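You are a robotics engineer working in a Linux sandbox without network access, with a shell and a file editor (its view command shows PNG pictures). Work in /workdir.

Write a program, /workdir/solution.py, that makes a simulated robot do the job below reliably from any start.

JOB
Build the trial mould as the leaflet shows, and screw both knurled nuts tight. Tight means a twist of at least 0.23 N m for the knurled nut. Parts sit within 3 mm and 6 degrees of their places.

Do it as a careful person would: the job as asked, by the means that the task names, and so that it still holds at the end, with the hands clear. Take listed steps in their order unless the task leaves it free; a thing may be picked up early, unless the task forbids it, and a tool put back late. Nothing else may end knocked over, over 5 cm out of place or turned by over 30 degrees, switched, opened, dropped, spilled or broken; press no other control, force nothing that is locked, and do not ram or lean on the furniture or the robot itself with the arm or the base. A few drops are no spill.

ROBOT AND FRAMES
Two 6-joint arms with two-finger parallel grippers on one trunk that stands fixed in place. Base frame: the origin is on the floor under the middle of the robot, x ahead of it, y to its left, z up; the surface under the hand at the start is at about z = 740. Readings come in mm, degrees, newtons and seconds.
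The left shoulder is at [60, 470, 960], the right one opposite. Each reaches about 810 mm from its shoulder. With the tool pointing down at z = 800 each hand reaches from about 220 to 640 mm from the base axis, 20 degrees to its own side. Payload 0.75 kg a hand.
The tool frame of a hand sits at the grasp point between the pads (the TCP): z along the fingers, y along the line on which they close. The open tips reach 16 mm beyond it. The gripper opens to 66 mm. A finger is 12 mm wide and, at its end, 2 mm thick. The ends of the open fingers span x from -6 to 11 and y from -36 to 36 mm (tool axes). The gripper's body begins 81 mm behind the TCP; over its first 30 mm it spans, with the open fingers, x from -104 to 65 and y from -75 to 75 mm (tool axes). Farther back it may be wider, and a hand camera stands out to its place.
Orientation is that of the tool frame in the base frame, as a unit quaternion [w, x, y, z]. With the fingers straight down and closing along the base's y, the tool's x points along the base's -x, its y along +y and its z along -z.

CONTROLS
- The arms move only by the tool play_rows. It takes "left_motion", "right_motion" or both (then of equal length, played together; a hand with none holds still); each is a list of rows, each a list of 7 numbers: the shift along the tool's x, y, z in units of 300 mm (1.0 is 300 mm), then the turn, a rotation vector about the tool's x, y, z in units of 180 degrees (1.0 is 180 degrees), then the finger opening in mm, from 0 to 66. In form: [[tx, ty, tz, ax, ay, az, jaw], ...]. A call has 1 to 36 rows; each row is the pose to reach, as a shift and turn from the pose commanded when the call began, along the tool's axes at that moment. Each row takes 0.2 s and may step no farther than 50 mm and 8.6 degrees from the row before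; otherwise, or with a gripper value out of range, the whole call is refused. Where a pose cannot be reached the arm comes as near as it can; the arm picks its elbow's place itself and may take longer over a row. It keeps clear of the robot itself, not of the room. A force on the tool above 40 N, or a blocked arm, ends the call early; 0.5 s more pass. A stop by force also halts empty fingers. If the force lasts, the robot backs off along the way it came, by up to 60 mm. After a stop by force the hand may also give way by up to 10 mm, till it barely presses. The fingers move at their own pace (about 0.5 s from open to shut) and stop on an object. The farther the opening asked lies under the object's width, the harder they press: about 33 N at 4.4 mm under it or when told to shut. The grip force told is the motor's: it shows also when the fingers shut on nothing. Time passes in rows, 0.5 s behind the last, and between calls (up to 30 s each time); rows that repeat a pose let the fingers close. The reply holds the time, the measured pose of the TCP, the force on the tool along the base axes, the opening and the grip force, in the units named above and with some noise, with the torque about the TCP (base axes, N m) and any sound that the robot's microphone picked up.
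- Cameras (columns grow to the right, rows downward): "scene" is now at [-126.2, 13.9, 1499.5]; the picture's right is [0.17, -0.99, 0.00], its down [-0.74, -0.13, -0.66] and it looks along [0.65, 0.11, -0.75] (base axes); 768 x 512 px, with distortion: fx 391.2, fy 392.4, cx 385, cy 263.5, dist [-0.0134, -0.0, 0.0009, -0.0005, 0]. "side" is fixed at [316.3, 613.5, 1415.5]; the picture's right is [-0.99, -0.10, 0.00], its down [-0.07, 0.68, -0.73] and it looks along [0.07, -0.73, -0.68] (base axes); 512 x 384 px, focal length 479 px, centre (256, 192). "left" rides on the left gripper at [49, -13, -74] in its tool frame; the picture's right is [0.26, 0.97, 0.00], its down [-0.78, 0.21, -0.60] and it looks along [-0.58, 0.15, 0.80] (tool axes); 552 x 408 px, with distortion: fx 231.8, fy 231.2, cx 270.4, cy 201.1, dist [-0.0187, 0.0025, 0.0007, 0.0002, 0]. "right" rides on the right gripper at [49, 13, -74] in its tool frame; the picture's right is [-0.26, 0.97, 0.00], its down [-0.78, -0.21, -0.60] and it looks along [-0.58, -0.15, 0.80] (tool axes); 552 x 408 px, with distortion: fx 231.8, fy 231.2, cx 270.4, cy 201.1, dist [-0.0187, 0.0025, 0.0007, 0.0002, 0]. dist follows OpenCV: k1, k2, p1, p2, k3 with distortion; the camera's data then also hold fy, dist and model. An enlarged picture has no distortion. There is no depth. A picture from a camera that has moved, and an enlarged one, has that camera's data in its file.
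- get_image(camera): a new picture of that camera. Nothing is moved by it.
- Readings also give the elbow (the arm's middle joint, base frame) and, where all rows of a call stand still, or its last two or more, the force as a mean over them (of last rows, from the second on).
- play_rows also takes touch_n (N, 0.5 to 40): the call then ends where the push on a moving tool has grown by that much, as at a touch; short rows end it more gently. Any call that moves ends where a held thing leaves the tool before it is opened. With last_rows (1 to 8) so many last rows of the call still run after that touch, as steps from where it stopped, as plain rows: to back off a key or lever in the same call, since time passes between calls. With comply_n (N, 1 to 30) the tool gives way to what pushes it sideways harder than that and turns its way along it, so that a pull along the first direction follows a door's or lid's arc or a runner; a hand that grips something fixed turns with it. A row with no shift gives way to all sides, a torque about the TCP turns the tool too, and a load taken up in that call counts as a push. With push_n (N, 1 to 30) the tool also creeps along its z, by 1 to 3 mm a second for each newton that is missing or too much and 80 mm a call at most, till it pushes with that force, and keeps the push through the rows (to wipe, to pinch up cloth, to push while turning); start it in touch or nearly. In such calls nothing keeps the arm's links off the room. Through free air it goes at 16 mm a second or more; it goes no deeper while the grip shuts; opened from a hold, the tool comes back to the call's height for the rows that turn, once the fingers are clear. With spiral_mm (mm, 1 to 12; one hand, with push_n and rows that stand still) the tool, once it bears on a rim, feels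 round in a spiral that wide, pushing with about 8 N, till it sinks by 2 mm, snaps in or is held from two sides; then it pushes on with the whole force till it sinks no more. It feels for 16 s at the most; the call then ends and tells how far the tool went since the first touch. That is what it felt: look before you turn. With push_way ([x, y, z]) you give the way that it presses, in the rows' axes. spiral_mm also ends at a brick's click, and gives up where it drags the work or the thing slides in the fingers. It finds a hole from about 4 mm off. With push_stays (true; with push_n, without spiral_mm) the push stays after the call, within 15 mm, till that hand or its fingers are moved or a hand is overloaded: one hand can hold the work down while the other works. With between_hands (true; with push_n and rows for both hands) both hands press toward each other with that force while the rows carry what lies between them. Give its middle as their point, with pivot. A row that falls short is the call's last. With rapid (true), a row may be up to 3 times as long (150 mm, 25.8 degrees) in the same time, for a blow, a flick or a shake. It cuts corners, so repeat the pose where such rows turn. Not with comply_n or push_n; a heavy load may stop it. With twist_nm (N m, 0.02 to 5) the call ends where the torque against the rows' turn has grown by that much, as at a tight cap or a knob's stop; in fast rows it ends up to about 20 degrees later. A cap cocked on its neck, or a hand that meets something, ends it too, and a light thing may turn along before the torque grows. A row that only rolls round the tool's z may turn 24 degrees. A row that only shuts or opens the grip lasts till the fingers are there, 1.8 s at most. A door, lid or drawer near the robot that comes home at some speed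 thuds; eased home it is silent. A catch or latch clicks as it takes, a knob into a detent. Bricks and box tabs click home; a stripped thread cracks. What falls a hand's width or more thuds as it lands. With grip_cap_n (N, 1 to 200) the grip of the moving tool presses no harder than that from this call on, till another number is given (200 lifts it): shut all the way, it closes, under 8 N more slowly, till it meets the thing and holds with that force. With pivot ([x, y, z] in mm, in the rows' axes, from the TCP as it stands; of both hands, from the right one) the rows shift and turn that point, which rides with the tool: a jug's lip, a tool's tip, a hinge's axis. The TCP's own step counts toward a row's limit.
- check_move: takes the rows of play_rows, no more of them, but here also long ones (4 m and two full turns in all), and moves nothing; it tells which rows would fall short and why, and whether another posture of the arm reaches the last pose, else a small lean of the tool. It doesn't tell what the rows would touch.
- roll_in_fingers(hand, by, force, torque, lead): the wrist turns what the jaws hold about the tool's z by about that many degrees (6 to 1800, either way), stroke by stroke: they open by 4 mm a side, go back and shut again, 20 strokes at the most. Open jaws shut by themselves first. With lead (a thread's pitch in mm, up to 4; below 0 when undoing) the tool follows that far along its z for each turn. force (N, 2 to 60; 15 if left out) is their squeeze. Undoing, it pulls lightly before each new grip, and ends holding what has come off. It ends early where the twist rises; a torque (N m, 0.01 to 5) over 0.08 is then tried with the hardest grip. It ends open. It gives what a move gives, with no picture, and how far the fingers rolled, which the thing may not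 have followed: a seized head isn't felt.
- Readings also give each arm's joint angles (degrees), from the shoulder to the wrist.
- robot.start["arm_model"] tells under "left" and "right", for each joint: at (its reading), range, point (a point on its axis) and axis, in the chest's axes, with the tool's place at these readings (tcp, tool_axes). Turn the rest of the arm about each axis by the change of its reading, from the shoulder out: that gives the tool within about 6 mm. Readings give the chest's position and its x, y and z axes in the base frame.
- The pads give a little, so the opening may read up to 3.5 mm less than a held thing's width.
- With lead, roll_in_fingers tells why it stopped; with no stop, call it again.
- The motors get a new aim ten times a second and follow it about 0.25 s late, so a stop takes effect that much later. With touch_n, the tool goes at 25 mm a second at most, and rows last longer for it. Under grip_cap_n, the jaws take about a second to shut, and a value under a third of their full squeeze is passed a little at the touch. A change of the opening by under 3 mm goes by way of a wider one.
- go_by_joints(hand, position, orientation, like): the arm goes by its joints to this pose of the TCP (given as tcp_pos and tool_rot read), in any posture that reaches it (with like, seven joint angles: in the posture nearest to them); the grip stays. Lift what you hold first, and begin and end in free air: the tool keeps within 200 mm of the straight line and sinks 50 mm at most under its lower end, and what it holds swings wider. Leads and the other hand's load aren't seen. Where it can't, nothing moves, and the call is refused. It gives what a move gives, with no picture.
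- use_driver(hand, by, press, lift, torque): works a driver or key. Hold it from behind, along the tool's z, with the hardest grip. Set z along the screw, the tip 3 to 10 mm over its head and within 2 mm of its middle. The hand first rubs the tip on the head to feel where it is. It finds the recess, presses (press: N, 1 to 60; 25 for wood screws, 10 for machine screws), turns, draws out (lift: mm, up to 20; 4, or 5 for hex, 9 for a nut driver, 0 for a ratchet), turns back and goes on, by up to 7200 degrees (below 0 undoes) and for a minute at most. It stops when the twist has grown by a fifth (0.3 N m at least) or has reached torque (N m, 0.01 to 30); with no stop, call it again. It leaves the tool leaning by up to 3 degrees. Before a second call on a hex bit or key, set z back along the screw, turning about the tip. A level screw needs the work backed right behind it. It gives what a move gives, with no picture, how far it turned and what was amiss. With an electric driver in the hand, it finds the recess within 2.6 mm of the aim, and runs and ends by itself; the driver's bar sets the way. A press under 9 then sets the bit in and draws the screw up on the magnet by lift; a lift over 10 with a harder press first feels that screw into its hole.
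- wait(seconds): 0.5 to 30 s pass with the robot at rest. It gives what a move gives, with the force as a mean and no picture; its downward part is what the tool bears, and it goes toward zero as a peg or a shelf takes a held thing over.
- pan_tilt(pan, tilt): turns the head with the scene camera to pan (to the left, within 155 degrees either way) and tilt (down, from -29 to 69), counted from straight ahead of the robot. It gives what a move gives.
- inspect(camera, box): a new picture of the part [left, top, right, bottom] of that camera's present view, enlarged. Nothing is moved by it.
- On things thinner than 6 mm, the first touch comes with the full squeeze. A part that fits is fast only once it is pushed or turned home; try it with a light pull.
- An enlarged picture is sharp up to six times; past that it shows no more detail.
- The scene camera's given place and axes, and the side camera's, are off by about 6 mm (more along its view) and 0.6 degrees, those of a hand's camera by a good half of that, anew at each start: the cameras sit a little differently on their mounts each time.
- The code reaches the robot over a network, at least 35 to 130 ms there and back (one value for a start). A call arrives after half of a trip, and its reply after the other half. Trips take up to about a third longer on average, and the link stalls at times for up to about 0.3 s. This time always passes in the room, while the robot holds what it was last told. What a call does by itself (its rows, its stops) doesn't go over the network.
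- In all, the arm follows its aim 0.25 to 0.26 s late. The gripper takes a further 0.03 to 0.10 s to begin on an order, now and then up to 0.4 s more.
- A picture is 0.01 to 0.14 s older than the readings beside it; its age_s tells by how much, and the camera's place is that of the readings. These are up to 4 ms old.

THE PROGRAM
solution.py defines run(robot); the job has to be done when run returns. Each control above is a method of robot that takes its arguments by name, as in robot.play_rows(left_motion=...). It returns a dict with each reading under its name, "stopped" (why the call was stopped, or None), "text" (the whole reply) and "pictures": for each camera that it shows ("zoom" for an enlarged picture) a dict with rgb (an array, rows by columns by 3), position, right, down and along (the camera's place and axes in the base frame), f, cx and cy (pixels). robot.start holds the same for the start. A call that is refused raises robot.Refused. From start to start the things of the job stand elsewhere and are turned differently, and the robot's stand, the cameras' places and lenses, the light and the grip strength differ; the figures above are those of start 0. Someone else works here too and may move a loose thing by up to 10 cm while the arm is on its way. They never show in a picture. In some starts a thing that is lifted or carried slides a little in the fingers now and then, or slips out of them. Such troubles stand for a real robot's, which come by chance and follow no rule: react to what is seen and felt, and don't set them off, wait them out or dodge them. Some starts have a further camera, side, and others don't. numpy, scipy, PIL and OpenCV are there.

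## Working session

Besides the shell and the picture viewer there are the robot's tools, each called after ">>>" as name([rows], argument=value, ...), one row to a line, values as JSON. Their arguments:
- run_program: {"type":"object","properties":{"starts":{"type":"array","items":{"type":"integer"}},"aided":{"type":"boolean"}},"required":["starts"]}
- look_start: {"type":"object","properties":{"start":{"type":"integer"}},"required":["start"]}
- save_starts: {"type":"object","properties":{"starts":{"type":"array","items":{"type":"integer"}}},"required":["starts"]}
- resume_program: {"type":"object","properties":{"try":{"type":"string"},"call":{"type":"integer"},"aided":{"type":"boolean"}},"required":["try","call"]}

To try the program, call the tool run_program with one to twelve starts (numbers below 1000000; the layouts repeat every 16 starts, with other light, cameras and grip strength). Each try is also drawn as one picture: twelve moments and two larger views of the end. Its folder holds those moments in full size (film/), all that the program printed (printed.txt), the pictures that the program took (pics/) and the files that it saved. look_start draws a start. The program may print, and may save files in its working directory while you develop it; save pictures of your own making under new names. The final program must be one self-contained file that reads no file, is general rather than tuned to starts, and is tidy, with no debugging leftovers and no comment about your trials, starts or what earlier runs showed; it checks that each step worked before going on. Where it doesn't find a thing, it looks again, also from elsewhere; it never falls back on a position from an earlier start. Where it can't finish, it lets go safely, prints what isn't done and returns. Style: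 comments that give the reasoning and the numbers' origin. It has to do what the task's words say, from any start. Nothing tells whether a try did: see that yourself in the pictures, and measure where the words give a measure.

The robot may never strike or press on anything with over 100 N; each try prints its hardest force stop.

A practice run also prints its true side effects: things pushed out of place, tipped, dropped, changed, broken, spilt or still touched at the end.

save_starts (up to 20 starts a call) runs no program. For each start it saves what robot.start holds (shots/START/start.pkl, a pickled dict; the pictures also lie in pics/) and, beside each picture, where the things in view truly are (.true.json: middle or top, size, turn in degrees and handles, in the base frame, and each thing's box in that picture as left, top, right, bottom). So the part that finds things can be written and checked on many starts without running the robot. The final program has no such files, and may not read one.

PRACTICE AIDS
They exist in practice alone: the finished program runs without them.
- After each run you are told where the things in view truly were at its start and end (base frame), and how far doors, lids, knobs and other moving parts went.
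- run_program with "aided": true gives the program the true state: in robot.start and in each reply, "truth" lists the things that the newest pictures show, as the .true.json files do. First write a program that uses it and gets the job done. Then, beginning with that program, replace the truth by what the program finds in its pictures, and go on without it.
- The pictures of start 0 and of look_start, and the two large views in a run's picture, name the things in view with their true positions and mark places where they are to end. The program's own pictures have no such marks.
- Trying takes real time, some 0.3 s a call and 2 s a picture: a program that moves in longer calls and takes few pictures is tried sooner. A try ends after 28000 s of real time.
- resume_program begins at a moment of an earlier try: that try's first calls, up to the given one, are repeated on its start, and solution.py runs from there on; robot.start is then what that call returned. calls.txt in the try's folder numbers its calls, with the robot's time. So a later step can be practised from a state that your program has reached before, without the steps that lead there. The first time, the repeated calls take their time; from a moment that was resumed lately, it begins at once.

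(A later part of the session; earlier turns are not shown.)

```bash
cd /workdir; cat src/30_view.py src/35_find.py
```

```text
# --------------------------------------------------------------------------
# Pictures, and fitting shapes to their edges
# --------------------------------------------------------------------------

PIXEL_MIDDLE = 0.5          # the cameras count from a pixel's corner, OpenCV from its middle


class Body:
    """A shape at a pose. It hides what lies within margin mm behind it; just
    under zero lets a solid's own front edges, and those it touches, show."""

    def __init__(self, shape, pose, margin=-0.25):
        self.shape, self.pose, self.margin = shape, pose, margin

    @property
    def place(self):
        return self.pose[:3, 3]

    @property
    def middle(self):
        return apply(self.pose, self.shape.middle)


def told_pose(picture):
    """The camera's pose as the robot reports it (rounded, so made square)."""
    u, _, vt = np.linalg.svd(np.c_[picture["right"], picture["down"], picture["along"]])
    return frame(u @ vt, picture["position"])


class Lens:
    """A camera's pose and its mapping of points to pixels."""

    def __init__(self, picture, pose):
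        self.pose = pose
        self.f = np.array([picture["f"], picture.get("fy", picture["f"])], float)
        self.centre = np.array([picture["cx"], picture["cy"]], float) - PIXEL_MIDDLE
        self.dist = np.array(picture.get("dist", np.zeros(5)), float)
        self.size = np.array(picture["rgb"].shape[1::-1])

    @property
    def eye(self):
        return self.pose[:3, 3]

    def project(self, X):
        C = (np.asarray(X, float) - self.eye) @ self.pose[:3, :3]
        z = np.maximum(C[..., 2], 1e-3)
        # Far outside the picture the lens polynomial would fold back into it.
        x, y = np.clip(C[..., 0] / z, -2.5, 2.5), np.clip(C[..., 1] / z, -2.5, 2.5)
        k1, k2, p1, p2, k3 = self.dist
        r2 = x * x + y * y
        k = 1 + r2 * (k1 + r2 * (k2 + r2 * k3))
        xy = np.stack([x * k + 2 * p1 * x * y + p2 * (r2 + 2 * x * x),
                       y * k + p1 * (r2 + 2 * y * y) + 2 * p2 * x * y], -1)
        return xy * self.f + self.centre

    def inside(self, uv, border=2):
        return ((uv >= border) & (uv <= self.size - 1 - border)).all(-1)

    def scale(self, X):
        """Pixels per mm at the points X."""
        return self.f[0] / np.maximum((X - self.eye) @ self.pose[:3, 2], 1.0)


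class View(Lens):
    """A picture with its camera."""

    WAYS = 8                # directions of edges that are told apart
    FAINT = 2.0             # grey levels per pixel that count as half an edge

    def __init__(self, picture, pose):
        super().__init__(picture, pose)
        self.rgb = picture["rgb"]
        self.smooth = cv2.GaussianBlur(self.rgb.astype(np.float32), (0, 0), 0.8)
        self._maps = {}

    def colours(self, uv):
        uv = np.asarray(uv, np.float32)
        flat = uv.reshape(-1, 2)
        # remap takes no more than 32767 rows or columns.
        rows = np.resize(flat, (len(flat) // 1000 + 1, 1000, 2))
        got = cv2.remap(self.smooth, rows, None, cv2.INTER_LINEAR,
                        borderMode=cv2.BORDER_REPLICATE)
        return got.reshape(-1, 3)[:len(flat)].reshape(uv.shape[:-1] + (3,))

    def edge_maps(self, slack):
        """For each direction, how surely an edge runs within slack pixels."""
        if slack not in self._maps:
            if slack == 0:
                gx = cv2.Sobel(self.smooth, cv2.CV_32F, 1, 0) / 8
                gy = cv2.Sobel(self.smooth, cv2.CV_32F, 0, 1) / 8
                xx, xy, yy = (gx * gx).mean(2), (gx * gy).mean(2), (gy * gy).mean(2)
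                across = [np.sqrt(np.maximum(
                    xx * np.cos(a) ** 2 + xy * np.sin(2 * a) + yy * np.sin(a) ** 2, 0))
                    for a in np.arange(self.WAYS, dtype=np.float32) * np.pi / self.WAYS]
                maps = [np.maximum(across[i] - 1.5 * across[i - self.WAYS // 2], 0) ** 2
                        for i in range(self.WAYS)]
                maps = [m / (m + self.FAINT ** 2) for m in maps]
            else:
                disc = cv2.getStructuringElement(cv2.MORPH_ELLIPSE, (2 * slack + 1,) * 2)
                maps = [cv2.GaussianBlur(cv2.dilate(m, disc), (0, 0), 0.6 * slack)
                        for m in self.edge_maps(0)]
            self._maps[slack] = np.array(maps)
        return self._maps[slack]

    def edge_score(self, uv, normals, slack):
        """How surely there are edges at uv that run across these normals."""
        way = np.rint(np.arctan2(normals[..., 1], normals[..., 0])
                      * self.WAYS / np.pi).astype(int) % self.WAYS
        at = np.clip(np.rint(uv).astype(int), 0, self.size - 1)
        return self.edge_maps(slack)[way, at[..., 1], at[..., 0]]

    def edges_near(self, uv, normals, reach):
        """Offsets along the normals, and strengths from 0 to 1, of the four
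        clearest edges within reach pixels of each point."""
        steps = np.arange(-reach - 2, reach + 2.5, 1.0)
        along = np.c_[-normals[:, 1], normals[:, 0]]
        line = uv[:, None] + steps[:, None] * normals[:, None]
        profile = sum(self.colours(line + s * along[:, None]) for s in (-1.2, 0, 1.2)) / 3
        slope = np.sqrt(((profile[:, 2:] - profile[:, :-2]) ** 2).mean(2)) / 2
        a, b, c = slope[:, :-2], slope[:, 1:-1], slope[:, 2:]
        peak = np.where((b >= a) & (b > c), b, 0)
        where = steps[2:-2] + np.clip((c - a) / (2 * (2 * b - a - c) + 1e-6), -0.5, 0.5)
        best = np.argsort(-peak, 1)[:, :4]
        peak = np.take_along_axis(peak, best, 1)
        # Sharpening leaves faint echoes beside a strong edge.
        sure = peak ** 2 / (peak ** 2 + self.FAINT ** 2 + (0.25 * peak[:, :1]) ** 2)
        return np.take_along_axis(where, best, 1), sure


def hidden_by(bodies, X, eye):
    """Which of the points X are hidden from eye by any of the bodies."""
    hidden = np.zeros(len(X), bool)
    if len(X):
        rays, lengths = unit(X - eye), norm(X - eye)
        for body in bodies:
            to = body.middle - eye
            ahead = np.clip(rays @ to, 0, lengths)
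            near = norm(to - ahead[:, None] * rays) < body.shape.radius + body.margin + 1
            near &= ~hidden
            if near.any():
                back = inv(body.pose)
                hidden[near] = body.shape.hides(apply(back, X[near]), apply(back, eye),
                                                body.margin)
    return hidden


class Trace:
    """The edges of a body that a view should show, about 3 pixels apart."""

    def __init__(self, view, body, others):
        self.view, self.body = view, body
        P, T = body.shape.edges(apply(inv(body.pose), view.eye))
        X = apply(body.pose, P)
        uv = view.project(X)
        length = norm(view.project(apply(body.pose, P + Shape.SPACING * T)) - uv)
        length = np.minimum(length, 3.0) * view.inside(uv, 4)
        keep = np.diff(np.floor(np.cumsum(length) / 3.0), prepend=0) > 0
        solid = Body(body.shape, body.pose)
        keep[keep] = ~hidden_by([solid] + [b for b in others if b is not body],
                                X[keep], view.eye)
        self.P, self.T = P[keep], T[keep]

    def __len__(self):
        return len(self.P)

    def pixels(self):
        """The samples' places in space and in the picture, and their normals."""
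        X = apply(self.body.pose, self.P)
        uv = self.view.project(X)
        t = unit(self.view.project(apply(self.body.pose, self.P + 0.1 * self.T)) - uv)
        return X, uv, np.c_[t[:, 1], -t[:, 0]]

    def motion(self, about):
        """Pixels moved per mm and per radian of the body's motion: N x 2 x 6."""
        X, uv, _ = self.pixels()
        J = np.stack([(self.view.project(X + 0.05 * e) - uv) / 0.05 for e in np.eye(3)], -1)
        return np.concatenate([J, np.cross((X - about)[:, None], J)], -1)

    def agreement(self):
        """For each sample, how surely the picture has an edge there."""
        if not len(self):
            return np.zeros(0)
        X, uv, normals = self.pixels()
        # A pixel's blur, and 0.3 mm for the chamfers that the shapes leave out.
        slack = np.hypot(0.9, 0.3 * self.view.scale(X))[:, None]
        where, sure = self.view.edges_near(uv, normals, int(2 * slack.max()) + 1)
        return (sure * np.exp(-0.5 * (where / slack) ** 4)).max(1)


def agreement(views, bodies, others):
    """The share of the bodies' edges that the views show, and their number."""
    found = np.concatenate([[]] + [Trace(v, b, others).agreement()
                                   for v in views for b in bodies])
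    return (found.mean() if len(found) else 0.0), len(found)


class Free:
    """Bodies and views that a fit may move as one. spread is how far off they
    may be: three shifts (mm) and three turns (degrees) about a point, along
    the given axes; or a covariance of these, in mm and radians."""

    def __init__(self, members, about, spread, axes=np.eye(3)):
        self.members, self.about = members, np.array(about, float)
        if np.ndim(spread) == 2:
            self.basis = np.linalg.cholesky(spread)
        else:
            self.basis = np.kron(np.eye(2), axes) * np.r_[spread[:3], np.radians(spread[3:])]
        self.moved = np.zeros(6)        # in units of the spread

    def sign(self, trace):
        return (any(m is trace.body for m in self.members)
                - any(m is trace.view for m in self.members))

    def move(self, by):
        self.moved += by
        step = self.basis @ by
        for member in self.members:
            member.pose = nudged(member.pose, step, self.about)
        self.about = self.about + step[:3]


def coarse_fit(traces, free, slack, tries=3000):
    """Moves free to where most edges agree, out of many poses drawn from
    within twice its spread; slack is the finest step, in pixels."""
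    traces = [t for t in traces if len(t)]
    stride = max(1, sum(map(len, traces)) // 400)
    parts = []
    for t in traces:
        _, uv, normals = t.pixels()
        J = free.sign(t) * t.motion(free.about) @ free.basis
        parts.append((t.view, uv[::stride], normals[::stride], J[::stride]))
    if not parts:
        return
    travel = np.sqrt(np.mean(np.concatenate([J for *_, J in parts]) ** 2, (0, 1)) * 2).max()
    random = np.random.default_rng(0)
    best, width = np.zeros((1, 6)), 2.0
    # Each round keeps the best few, and looks closer around them.
    while True:
        loose = max(slack, min(int(width * travel / 8), 8))
        poses = best[np.arange(tries) % len(best)] + random.uniform(-width, width, (tries, 6))
        poses[:len(best)] = best
        score = sum(view.edge_score(uv + np.einsum("nik,tk->tni", J, poses), normals,
                                    loose).sum(1) for view, uv, normals, J in parts)
        score = score / sum(len(uv) for _, uv, *_ in parts) - 0.002 * (poses ** 2).sum(1)
        best = poses[np.argsort(-score)[:12]]
        if width * travel < 3 * slack:
            break
        width /= 2.5
    free.move(best[0])


def fine_fit(pairs, frees, others, slack=1.5):
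    """Least squares on the edges of the (view, body) pairs, which lie within
    about slack mm of their places. Returns the spread that is left, as a
    covariance in units of the frees' own."""
    unknowns = 6 * len(frees)
    weight = np.eye(unknowns)
    for mm in (slack, slack / 2, slack / 4, 0.2):
        traces = [t for t in (Trace(v, b, others) for v, b in pairs) if len(t)]
        if not traces:
            break
        rows, wheres, sures, widths, noises = [], [], [], [], []
        for t in traces:
            X, uv, normals = t.pixels()
            scale = t.view.scale(X)
            width = np.hypot(0.7, mm * scale)
            where, sure = t.view.edges_near(uv, normals, int(2.5 * np.median(width)) + 2)
            J = np.zeros((len(t), unknowns))
            for i, free in enumerate(frees):
                if free.sign(t):
                    J[:, 6 * i:6 * i + 6] = free.sign(t) * np.einsum(
                        "ni,nik->nk", normals, t.motion(free.about)) @ free.basis
            rows.append(J), wheres.append(where), sures.append(sure), widths.append(width)
            # Neighbouring samples err alike, so each counts as a coarse one.
            noises.append(np.hypot(1.0, 0.4 * scale))
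        J, where, sure = np.vstack(rows), np.vstack(wheres), np.vstack(sures)
        width, noise = np.concatenate(widths)[:, None], np.concatenate(noises)
        moved = np.concatenate([f.moved for f in frees])
        step = np.zeros(unknowns)
        for _ in range(8):
            # Each edge found pulls by its chance of being the true one.
            chance = sure * np.exp(-0.5 * ((where - (J @ step)[:, None]) / width) ** 2)
            total = chance.sum(1) + 1e-9
            aim = (chance * where).sum(1) / total
            w = total / (total + 0.3) / noise ** 2
            weight = (J.T * w) @ J + np.eye(unknowns)
            step = np.linalg.solve(weight, (J.T * w) @ aim - moved)
        for i, free in enumerate(frees):
            free.move(step[6 * i:6 * i + 6])
    return np.linalg.inv(weight)


# --------------------------------------------------------------------------
# Finding the parts in the head's picture of the bench
# --------------------------------------------------------------------------

class Part(Body):
    """A thing on the bench. doubt is how far off its place may be (mm)."""

    def __init__(self, kind, pose):
        super().__init__(SHAPES[kind], pose)
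        self.kind, self.name = kind, KINDS[kind].name
        self.doubt = 1.0
        self.set_aside = 0      # how often it has been in another part's way
        self.strayed = False    # found anew, so perhaps not the way up it seems to be

    @property
    def fallen(self):
        return lean_of(self.pose) > 30

    @property
    def top(self):
        return apply(self.pose, self.shape.corners)[:, 2].max()

    @property
    def on_table(self):
        return apply(self.pose, self.shape.corners)[:, 2].min() < TABLE + 5

    def distance(self, points):
        """From the nearest of these points to the box or can that it fits in."""
        Q = np.abs(apply(inv(self.pose), points) - self.shape.middle)
        half = self.shape.high - self.shape.middle
        if KINDS[self.kind].period == 0:
            Q, half = np.c_[norm(Q[:, :2]), Q[:, 2]], half[1:]
        return norm(np.maximum(Q - half, 0)).min(initial=np.inf)

    def sliding(self, doubt=None):
        """The freedom of a thing that rests on something level."""
        mm = self.doubt if doubt is None else doubt
        is_round = KINDS[self.kind].period == 0 and lean_of(self.pose) % 180 < 1
        degrees = 0 if is_round else np.degrees(mm / self.shape.radius)
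        return Free([self], self.middle, np.array([mm, mm, 0, 0, 0, degrees]))


def joined(left, right):
    """One picture from two overlapping enlargements of a camera's view."""
    k = left["f"] / right["f"]
    dx, dy = left["cx"] - k * right["cx"], left["cy"] - k * right["cy"]
    rows, columns = left["rgb"].shape[:2]
    shift = np.array([[k, 0, dx], [0, k, dy]]) + [0, 0, (k - 1) * PIXEL_MIDDLE]
    rgb = cv2.warpAffine(right["rgb"], shift, (int(dx + k * columns), rows),
                         flags=cv2.INTER_CUBIC, borderMode=cv2.BORDER_REPLICATE)
    # Blended, so that the seam makes no edge.
    share = np.clip((columns - 2 - np.arange(columns)) / (columns - dx - 4), 0, 1)[:, None]
    rgb[:, :columns] = share * left["rgb"] + (1 - share) * rgb[:, :columns]
    return dict(left, rgb=rgb)


def disc(radius):
    return cv2.getStructuringElement(cv2.MORPH_ELLIPSE, (2 * int(radius) + 1,) * 2)


def silhouette(view, bodies, grow=0):
    mask = np.zeros(view.size[::-1], np.uint8)
    for body in bodies:
        for corners in body.shape.solids:
            uv = np.rint(view.project(apply(body.pose, corners))).astype(np.int32)
            cv2.fillConvexPoly(mask, cv2.convexHull(uv), 1)
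    return (cv2.dilate(mask, disc(grow)) if grow else mask) > 0


def best_near(view, kind, spot, rest, known):
    """Parts in this attitude near a spot, shifted and turned to where their edges fit."""
    shape, askew = SHAPES[kind], lean_of(rest) % 180 > 1
    reach = 6 + 0.6 * shape.radius
    steps = np.arange(-reach, reach, max(1.5, reach / 20))
    shifts = np.array(list(itertools.product(steps, steps, [0])))
    slack = 1 + int(shape.radius > 30 or view.scale(spot) > 1.5)
    found = []
    for yaw in np.arange(0, 360 if askew else max(KINDS[kind].period, 1),
                         min(15, np.degrees(5 / shape.radius))):
        part = Part(kind, upright(spot[0], spot[1], TABLE, yaw) @ rest)
        trace = Trace(view, part, [])
        if len(trace) > 10:
            _, uv, normals = (a[::len(trace) // 120 + 1] for a in trace.pixels())
            moved = view.project(part.middle + shifts) - view.project(part.middle)
            score = view.edge_score(uv + moved[:, None], normals, slack).mean(1)
            part.pose = shifted(part.pose, shifts[score.argmax()])
            found.append((score.max(), part))
    best = [part for _, part in sorted(found, key=lambda f: -f[0])[:4 if askew else 2]]
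    for part in best:
        # A long part's long edges fit wherever it is along them.
        if shape.radius > 30:
            coarse_fit([Trace(view, part, [])], part.sliding(0.1 * shape.radius), 1, 1500)
        fine_fit([(view, part)], [part.sliding(3)], known, 2.0)
    return best


class Overview(View):
    """Much of the bench, about a pixel to the millimetre; a hand's fingers may
    be in front of it."""

    def __init__(self, picture, pose, fingers=()):
        super().__init__(picture, pose)
        self.fingers = list(fingers)
        middle = np.array([(x, y, TABLE) for x in range(370, 600, 4) for y in range(-200, 200, 4)])
        middle = self.project(middle[~hidden_by(fingers, middle, self.eye)])
        u, v = np.rint(middle[self.inside(middle)]).astype(int).T
        # The table's colour is the commonest one there; the median, taken anew
        # over the nearer half of the samples, closes in on it.
        logs = np.log(self.smooth + 3)
        r, g, b = logs.transpose(2, 0, 1)
        tint = np.dstack([logs.mean(2), r - g, g - b])
        table = np.median(tint[v, u], 0)
        for _ in range(3):
            off = norm((tint[v, u] - table) * [0.1, 1, 1])
            table = np.median(tint[v, u][off <= np.median(off)], 0)
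        self.tint = tint - table
        # Bare table has that tint, shadows included, and no edge runs across it.
        soft = cv2.GaussianBlur(self.tint, (0, 0), 1.2)
        slope = np.hypot(*np.gradient(self.tint[..., 0]))
        even = ((norm(soft[..., 1:]) < 0.03) & (np.abs(soft[..., 0] + 0.15) < 0.4)
                & (slope < 0.035)).astype(np.uint8)
        _, labels = cv2.connectedComponents(cv2.erode(even, disc(1)), connectivity=4)
        counts = np.bincount(labels[v, u], minlength=labels.max() + 1)
        bare = (counts > 0.1 * counts[1:].max())[labels] & (labels > 0)
        self.bare = cv2.dilate(bare.astype(np.uint8), disc(3)) > 0
        self.plain = cv2.dilate(even, disc(2)) > 0
        self.bench = np.zeros_like(even)
        cv2.fillConvexPoly(self.bench, cv2.convexHull(cv2.findNonZero(bare.astype(np.uint8))), 1)

    def on_level(self, uv, z):
        ray = self.pose[:3, :3] @ np.r_[(uv - self.centre) / self.f, 1]
        return self.eye + ray * (z - self.eye[2]) / ray[2]

    def likeness(self, kind):
        mean, spread = KINDS[kind].colour.astype(np.float32)
        return np.exp(-0.5 * (((self.tint - mean) / spread) ** 4).sum(2))

    def spots(self, kind, likeness, known):
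        """Places of this kind's colour that have bare table around them, the best first."""
        size = SHAPES[kind].high - SHAPES[kind].low
        taken = silhouette(self, known, 3)
        new, width = likeness * ~taken * self.bench, size[:2].min()
        score = (cv2.GaussianBlur(new, (0, 0), 0.3 * width)
                 - cv2.blur(new, (int(3 * size[:2].max()),) * 2))
        around = cv2.blur((self.plain | taken).astype(np.float32), (int(size[0] + 50),) * 2)
        score *= np.clip(around / 0.55, 0, 1) ** 2
        for _ in range(30):
            _, best, _, uv = cv2.minMaxLoc(score)
            if best > 0.08:
                yield self.on_level(np.array(uv), TABLE + min(size[2], 20) / 2)
            cv2.circle(score, uv, int(0.35 * size[:2].sum()), 0, -1)

    def merit(self, part, known, likeness):
        """From 0 to 1: edges where they should be, its colour inside them, and
        table or other parts around them."""
        edges, _ = agreement([self], [part], known)
        inside, taken = silhouette(self, [part]), silhouette(self, known, 4)
        band = silhouette(self, [part], 12) & ~silhouette(self, [part], 5)
        own = inside & ~taken
        shown = self.inside(self.project(apply(part.pose, part.shape.corners)))
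        if own.sum() < 0.4 * inside.sum() + 1 or shown.mean() < 0.8:
            return 0.0
        colour = min(1, likeness[own].mean() / 0.5)
        apart = 1 - likeness[band & ~taken].sum() / band.sum()
        return edges * colour * apart * min(1, (self.plain | taken)[band].mean() / 0.6)

    def find(self, kind, known, rests, vacant):
        """The best part of this kind that isn't known yet, and its merit. It is
        looked for in these attitudes, where the function vacant allows."""
        likeness, known, best = self.likeness(kind), known + self.fingers, (0.0, None)
        spots = (spot for spot in self.spots(kind, likeness, known) if vacant(kind, spot))
        for spot in itertools.islice(spots, 8):
            for rest in rests:
                for part in best_near(self, kind, spot, rest, known):
                    # In doubt, it is taken to be upright.
                    merit = self.merit(part, known, likeness) * (0.9 if part.fallen else 1)
                    best = max(best, (merit, part), key=lambda b: b[0])
            if best[0] > 0.62:
                break
        return best
```

```bash
cd /workdir; cat src/40_kin.py src/42_hand.py src/50_arm.py
```

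```text
# --------------------------------------------------------------------------
# The arms' geometry, worked out from robot.start["arm_model"]. Joint angles
# are in degrees and counted as on the right arm: swing, shoulder, elbow,
# forearm roll, wrist, tool roll.
# --------------------------------------------------------------------------

UPPER_ARM, FOREARM, HAND = 305.87, 299.98, 199.75
ELBOW_STRAIGHT = 11.22
TOOL_IN_LINK = np.array([[0, 0, 1], [0, 1, 0], [-1, 0, 0]], float)
DOWN = np.diag([-1.0, 1.0, -1.0])       # the tool upright, closing along y


def forward(shoulder, q):
    """The tool's pose at these joint angles."""
    swing = turn(2, q[0])
    upper = swing @ turn(1, q[1] - 90 + ELBOW_STRAIGHT)
    fore = swing @ turn(1, q[1] + q[2] - 90)
    link = fore @ turn(0, q[3]) @ turn(1, q[4]) @ turn(0, q[5])
    return frame(link @ TOOL_IN_LINK, shoulder + UPPER_ARM * upper[:, 0]
                 + FOREARM * fore[:, 0] + HAND * link[:, 0])


def stretch(shoulder, T):
    """How far the wrist is from the shoulder; 606 mm is a straight arm."""
    return norm(T[:3, 3] - HAND * T[:3, 2] - shoulder)


def inverse(shoulder, T):
    """The joint angles, elbow up, that come nearest to a pose of the tool."""
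    x, y, z = T[:3, 3] - HAND * T[:3, 2] - shoulder
    bend = np.arccos(np.clip((x * x + y * y + z * z - UPPER_ARM ** 2 - FOREARM ** 2)
                             / (2 * UPPER_ARM * FOREARM), -1, 1))
    rise = np.arctan2(z, np.hypot(x, y)) + np.arctan2(
        FOREARM * np.sin(bend), UPPER_ARM + FOREARM * np.cos(bend))
    swing = np.arctan2(y, x)
    fore = turn(2, np.degrees(swing)) @ turn(1, np.degrees(bend - rise))
    M = fore.T @ T[:3, :3] @ TOOL_IN_LINK.T
    q = np.degrees([swing, -rise, bend, np.arctan2(M[1, 0], -M[2, 0]),
                    np.arccos(np.clip(M[0, 0], -1, 1)), np.arctan2(M[0, 1], M[0, 2])])
    return q + [0, 90 - ELBOW_STRAIGHT, ELBOW_STRAIGHT, 0, 0, 0]


def jacobian(shoulder, q):
    """The tool's shift (mm) and turn (radians) per degree of each joint."""
    T = forward(shoulder, q)
    return np.stack([gap(T, forward(shoulder, q + 0.01 * e)) / 0.01 for e in np.eye(6)], 1)


# The gripper in its tool frame, measured in the cameras' pictures; a finger's y
# counts from its pad. The pads' middle lies 2.5 mm off the TCP along x.
TIP, PAD_X = 16.5, 2.5
WEDGE = np.vstack([rectangle(-17, 15.3, 4, 20.9, -24.8), rectangle(-2.7, 7.9, 0, 0.2, TIP)])
FINGER = [np.vstack([rectangle(-17, 15.3, 1, 21, -24.8), rectangle(-3.5, 8.5, 0, 2, TIP)]),
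          np.vstack([rectangle(-25, 22, 2, 27, -45), rectangle(-17, 17, 1, 22, -24.8)]),
          box(-25, 22, 2, 27, -81, -45)]
OUTLINES = {s: Shape([WEDGE * (1, s, 1)]) for s in BOTH}
FINGERS = {s: Shape([block * (1, s, 1) for block in FINGER]) for s in BOTH}
PALM = Shape([box(-23, 23, -75, 75, -111, -81),          # the fingers' rail
              box(23, 66, -28, 28, -100, -70),           # the camera
              box(-104, -23, -32, 32, -145, -97),        # the housing opposite
              box(-40, 35, -38, 38, -HAND - 30, -111)])


def gripper(tool, opening, margin=1.5):
    """The two fingers and, last, the palm."""
    return [Body(FINGERS[s], tool @ upright(0, s * opening / 2, 0), margin)
            for s in BOTH] + [Body(PALM, tool, margin)]


def skin(blocks, step):
    """Points about step mm apart on the faces of these blocks."""
    points = []
    for c in blocks:
        u, v, w = np.meshgrid(*[np.linspace(0, 1, int(norm(c[k] - c[0]) / step) + 2)
                                for k in (1, 3, 4)])
        outer = (u % 1 == 0) | (v % 1 == 0) | (w % 1 == 0)
        u, v, w = u[outer], v[outer], w[outer]
        ring = np.c_[(1 - u) * (1 - v), u * (1 - v), u * v, (1 - u) * v]
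        points.append(np.c_[ring * (1 - w[:, None]), ring * w[:, None]] @ c)
    return np.vstack(points)


# The palm is taken as 4 mm larger, so that it keeps off the table too.
FINGER_SKIN = skin(FINGER, 5)
PALM_SKIN = skin([c + 4 * np.sign(c - c.mean(0)) for c in PALM.solids], 8)


def gripper_skin(opening):
    finger = FINGER_SKIN + (0, opening / 2, 0)
    return np.vstack([finger, finger * (1, -1, 1), PALM_SKIN])


def tool_at(point, yaw, tilt):
    """The tool's pose that has its pads, 4 mm behind the tips, straight over a
    point and the tips' lowest corner level with it. The fingers close along
    the y axis turned by yaw, and are tilted about that line."""
    R = turn(2, yaw) @ turn(1, tilt) @ DOWN
    pad = R @ (PAD_X, 0, TIP - 4)
    lowest = min((R @ (PAD_X + s * 6, 0, TIP))[2] for s in BOTH)
    return frame(R, point - np.r_[pad[:2], lowest])


class Calibration:
    """Where a tool truly is, given where it is read.

    The difference is taken as a Gaussian process: an offset of each joint, part
    fixed, part changing slowly with posture and part growing with the load, and
    a rigid offset between the robot's frame and that of the head's pictures.
    Every look of the hand's camera at known parts adds a sample.
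    """

    FIXED = np.array([1.2, 1.0, 1.0, 2.5, 4.0, 2.0])        # degrees per joint
    CHANGING = np.array([0.12, 0.3, 0.24, 0.2, 0.4, 0.16])
    OVER = np.array([60.0, 45, 45, 60, 45, 180])            # degrees of posture
    PER_NEWTON = np.array([0.01, 0.06, 0.06, 0.04, 0.06, 0.01])
    RIGID = np.r_[6, 6, 1, np.radians([0.35, 0.35, 0.3])]
    IN_TOOL = np.r_[0.6, 0.6, 0.6, np.radians([0.15, 0.15, 0.15])]
    SCATTER = np.diag(np.r_[0.3, 0.3, 0.3, np.radians([0.12, 0.12, 0.12])] ** 2)
    KEPT = 40                                               # samples

    def __init__(self, shoulder):
        self.shoulder = shoulder
        self.load = 0.0
        self.samples, self.offsets, self.noises = [], [], []
        self.weights, self.residual = np.zeros((0, 0)), np.zeros(6)
        # The joints' offsets turn the tool by degrees, but shift it by no more
        # than some 6 mm in the middle of the bench.
        J = jacobian(shoulder, inverse(shoulder, frame(DOWN, (500, shoulder[1] / 8, 850))))[:3]
        self.fixed = np.linalg.cholesky(np.linalg.inv(np.diag(self.FIXED ** -2) + J.T @ J / 36))

    def describe(self, read):
        """The posture, and the offset's basis: its steady and changing parts."""
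        q = inverse(self.shoulder, read)
        J = jacobian(self.shoulder, q)
        rigid = np.eye(6)
        rigid[:3, 3:] = np.cross(np.eye(3), read[:3, 3] - (480, 0, TABLE)).T
        return q, np.hstack([J @ self.fixed, J * self.PER_NEWTON * self.load, rigid * self.RIGID,
                             np.kron(np.eye(2), read[:3, :3]) * self.IN_TOOL]), J * self.CHANGING

    def kernel(self, a, b):
        near = np.exp(-0.5 * (((a[0] - b[0]) / self.OVER) ** 2).sum())
        return a[1] @ b[1].T + near * a[2] @ b[2].T

    def add(self, read, true, covariance):
        for kept, new in ((self.samples, self.describe(read)), (self.offsets, gap(read, true)),
                          (self.noises, covariance + self.SCATTER)):
            kept[:] = kept[1 - self.KEPT:] + [new]
        K = np.block([[self.kernel(a, b) for b in self.samples] for a in self.samples])
        self.weights = np.linalg.inv(K + block_diag(*self.noises))
        # The moves that follow a look count on exactly what it saw.
        self.residual = gap(read, true) - self.offset(read)[0]

    def offset(self, read):
        """The expected offset at this reading, and its covariance."""
        here = self.describe(read)
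        k = np.hstack([np.zeros((6, 0))] + [self.kernel(here, s) for s in self.samples])
        gain = k @ self.weights
        return gain @ np.ravel(self.offsets), self.kernel(here, here) - gain @ k.T + self.SCATTER

    def true(self, read):
        return nudged(read, self.offset(read)[0] + self.residual, read[:3, 3])

    def reading(self, true):
        """The reading at which the tool is truly at this pose."""
        read = true
        for _ in range(3):
            read = nudged(true, -self.offset(read)[0] - self.residual, true[:3, 3])
        return read


# --------------------------------------------------------------------------
# Moving an arm
# --------------------------------------------------------------------------

class Trouble(Exception):
    """A step didn't work out; the text says what was seen."""


class Arm:
    """Brings a tool to true poses, and knows what it holds.

    A soft joint rests at its command plus a sag, and lags by a band of friction
    against the way it last moved. Every command is corrected by both, and the
    sag, which changes with posture and load, is learnt from each miss.
    """

    # Degrees per joint, measured at a reach of 500 mm.
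    SAG = np.array([0, 1.25, 0.6, 0, 0, 0])
    BAND = np.array([0.3, 0.8, 0.4, 0.1, 0.1, 0.38])
    STILL = np.array([0.03, 0.04, 0.06, 0.06, 0.08, 0.2])   # 0.3 mm: no move at all
    STIFFNESS = np.array([2.0, 3.0, 3.0, 1.0, 1.0, 1.0])    # N m per degree
    # Swing and roll come from one side to a fine pose, so that friction acts alike.
    ASIDE = np.array([0.3, 0, 0, 0, 0, 0.5])
    STRETCH = 575           # the robot stops short at about 594

    def __init__(self, robot, hand):
        self.robot, self.hand = robot, hand
        self.shoulder = (np.array(robot.start["arm_model"][hand]["point"][1])
                         + robot.start["chest position"])
        self.side = np.sign(self.shoulder[1])
        self.calibration = Calibration(self.shoulder)
        self.sag, self.free_sag, self.jaw = self.SAG.copy(), None, 66.0
        self.held = self.grip = None    # the part, and its pose in the tool's frame
        self.taken_from = None          # where on the table it can be put back
        self.picture = self.view = self.in_view = None      # of its camera's last look
        self.take(robot.start)
        self.mount = inv(self.read) @ told_pose(robot.start["pictures"][hand])
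        self.mount_fitted = False
        # Out of the way of the other arm, and of the head's view of the bench.
        self.parking = frame(DOWN, (260, self.side * 520, 1060))
        self.lose_step()

    def take(self, reply):
        w, x, y, z = reply[self.hand + "_tool_rot"]
        self.read = frame(Rotation.from_quat([x, y, z, w]).as_matrix(),
                          reply[self.hand + "_tcp_pos"])
        self.q = inverse(self.shoulder, self.read)
        self.width = reply[self.hand + "_gripper_width"]
        self.squeezes = reply[self.hand + "_gripper_force"] > 8
        self.reply = reply

    @property
    def tool(self):
        return self.calibration.true(self.read)

    def joints(self, T):
        return inverse(self.shoulder, self.calibration.reading(T))

    def distance(self, P):
        """How far points are from the shoulder, seen from above."""
        return norm(np.asarray(P)[..., :2] - self.shoulder[:2])

    def reaches(self, T):
        if stretch(self.shoulder, T) > self.STRETCH:
            return False
        # The tool rolls by 175 degrees either way and the wrist bends by 126.
        q = inverse(self.shoulder, T)
        return abs(q[5]) < 155 and 20 < q[4] < 118 and abs(q[3]) < 80

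    def skin(self):
        """Points on the gripper and on what it holds, in the tool's frame."""
        if not self.held:
            return gripper_skin(self.jaw)
        shape = self.held.shape
        around = skin([box(*np.c_[shape.low, shape.high].ravel())], 8)
        return np.vstack([gripper_skin(self.width), apply(self.grip, around)])

    def lose_step(self):
        """Rows count from the commanded pose, which is unknown at the start and
        after a stop; it can only be guessed."""
        self.command, self.in_step = forward(self.shoulder, self.q - self.sag), False

    def resync(self):
        """A move by joints to where the arm is, in free air, sets it anew."""
        x, y, z, w = Rotation.from_matrix(self.command[:3, :3]).as_quat()
        try:
            self.take(self.robot.go_by_joints(
                hand=self.hand, position=self.command[:3, 3].tolist(), orientation=[w, x, y, z],
                like=list(self.reply[self.hand + "_joint angles"])))
            self.in_step = True
        except self.robot.Refused:
            pass

    def send(self, poses, **options):
        """Plays commanded poses as rows."""
        rows, last = [], self.command
        for T in poses:
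            step = gap(last, T)
            # A row may step 50 mm and 8.6 degrees.
            n = int(max(norm(step[:3]) / 48, np.degrees(norm(step[3:])) / 8.3)) + 1
            rows += [nudged(last, step * k / n, last[:3, 3]) for k in range(1, n + 1)]
            last = T
        for first in range(0, len(rows), 36):
            batch = [inv(self.command) @ T for T in rows[first:first + 36]]
            motion = [np.r_[T[:3, 3] / 300, rotvec(T[:3, :3]) / np.pi, self.jaw].tolist()
                      for T in batch]
            try:
                self.take(self.robot.play_rows(**{self.hand + "_motion": motion}, **options))
            except self.robot.Refused as refusal:
                raise Trouble(f"a move of the {self.hand} arm was refused: {refusal}")
            self.command = rows[first + len(batch) - 1]
            if self.reply["stopped"] or "out of reach" in self.reply["text"]:
                self.lose_step()
                raise Trouble(f"the {self.hand} arm {self.reply['stopped'] or 'fell short'}")

    def follow(self, path, learn=0.3):
        """Leads the readings along a path of joint angles; this share of the
        miss at its end is put down to the sag."""
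        way, at, commands = np.zeros(6), self.q, []
        for q in path:
            moves = np.abs(q - at) > self.STILL
            way, at = np.where(moves, np.sign(q - at), way), np.where(moves, q, at)
            commands.append(forward(self.shoulder, q - self.sag + way * self.BAND))
        self.send(commands)
        if self.in_step:
            self.sag += learn * np.clip(self.q - path[-1], -3, 3)

    def line(self, start, end, step):
        """Joint angles along a straight line between true poses."""
        start, end = self.calibration.reading(start), self.calibration.reading(end)
        d = gap(start, end)
        n = int(max(norm(d[:3]) / step, np.degrees(norm(d[3:])) / min(8, step))) + 1
        return [inverse(self.shoulder, nudged(start, d * k / n, start[:3, 3]))
                for k in range(1, n + 1)]

    def move(self, T, step=10, learn=0.3):
        self.follow(self.line(self.tool, T, step), learn)

    def settle(self, T, within):
        """Comes down onto a pose from just above, anew until the tool is within
        so many mm of it sideways; every move scatters by some 0.5 mm."""
        if not self.in_step:
            self.move(raised(T, 25))
            self.resync()
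        for attempt in range(6):
            top = self.joints(raised(T, 9))
            down = self.line(raised(T, 9), T, 2.4)
            self.follow([top + self.ASIDE] * 2 + down, 0.5)
            miss = gap(T, self.tool)
            if (np.hypot(norm(miss[:2]), 25 * miss[5]) < within * (1 + 0.15 * attempt)
                    and abs(miss[2]) < 2):
                return

    def descend(self, T, step, learn=0.3):
        """Straight down to the height of a pose, without stirring the other joints."""
        tool = self.tool
        self.follow(self.line(tool, raised(tool, T[2, 3] - tool[2, 3]), step), learn)

    def stir(self, radius, depth):
        """One round of a spiral, aimed so far below where the tool is now."""
        tool, turns = self.tool, np.linspace(0, 1.25, 11)[1:]
        offsets = np.c_[np.cos(2 * np.pi * turns), np.sin(2 * np.pi * turns)]
        offsets *= radius * np.minimum(1, 4 * turns)[:, None]
        self.follow([self.joints(shifted(tool, (x, y, -depth))) for x, y in offsets], learn=0)

    def peck(self, T, lift, depth):
        """Lifts the tool, brings it over the pose T and aims so far below that."""
        top = self.joints(raised(T, lift))
        self.follow([self.joints(raised(self.tool, lift)), top + self.ASIDE, top + self.ASIDE]
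                    + self.line(raised(T, lift), raised(T, -depth), 2.4), learn=0)

    def relax(self):
        """Stops pressing on whatever the tool touches."""
        self.follow([self.q], learn=0)

    def take_load(self, newtons):
        """Expects the sag of so much weight in the fingers from now on."""
        if not self.calibration.load:
            self.free_sag = self.sag.copy()
        torques = -jacobian(self.shoulder, self.q)[2] * newtons * np.degrees(1) / 1000
        self.sag = self.free_sag + torques / self.STIFFNESS
        self.calibration.load = newtons

    def set_jaw(self, opening):
        self.jaw = float(np.clip(opening, 0, 66))
        self.send([self.command])

    def shut_on(self, name, width, slack=0):
        """Far enough under the width for the full squeeze, and to tell an empty
        grip. The pads give by up to 3.5 mm."""
        self.set_jaw(width - slack - 12)
        if not -4.5 - slack < self.width - width < 2:
            raise Trouble(f"the fingers shut to {self.width:.0f} mm on the {name}")

    def roll(self, degrees, **options):
        """Turns the last joint alone, clockwise from above if the tool points
        down. Returns whether it got there, rather than being stopped by twist."""
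        n = int(abs(degrees) / 8) + 1
        try:
            self.send([self.command @ upright(0, 0, 0, degrees * k / n)
                       for k in range(1, n + 1)], **options)
        except Trouble:
            if "torque grew" not in str(self.reply["stopped"]):
                raise
        return not self.reply["stopped"]

    @property
    def twist(self):
        """The torque (N m) against a clockwise roll, with the joint's own friction."""
        return -self.read[:3, 2] @ self.reply[self.hand + "_wrist_torque"]
```

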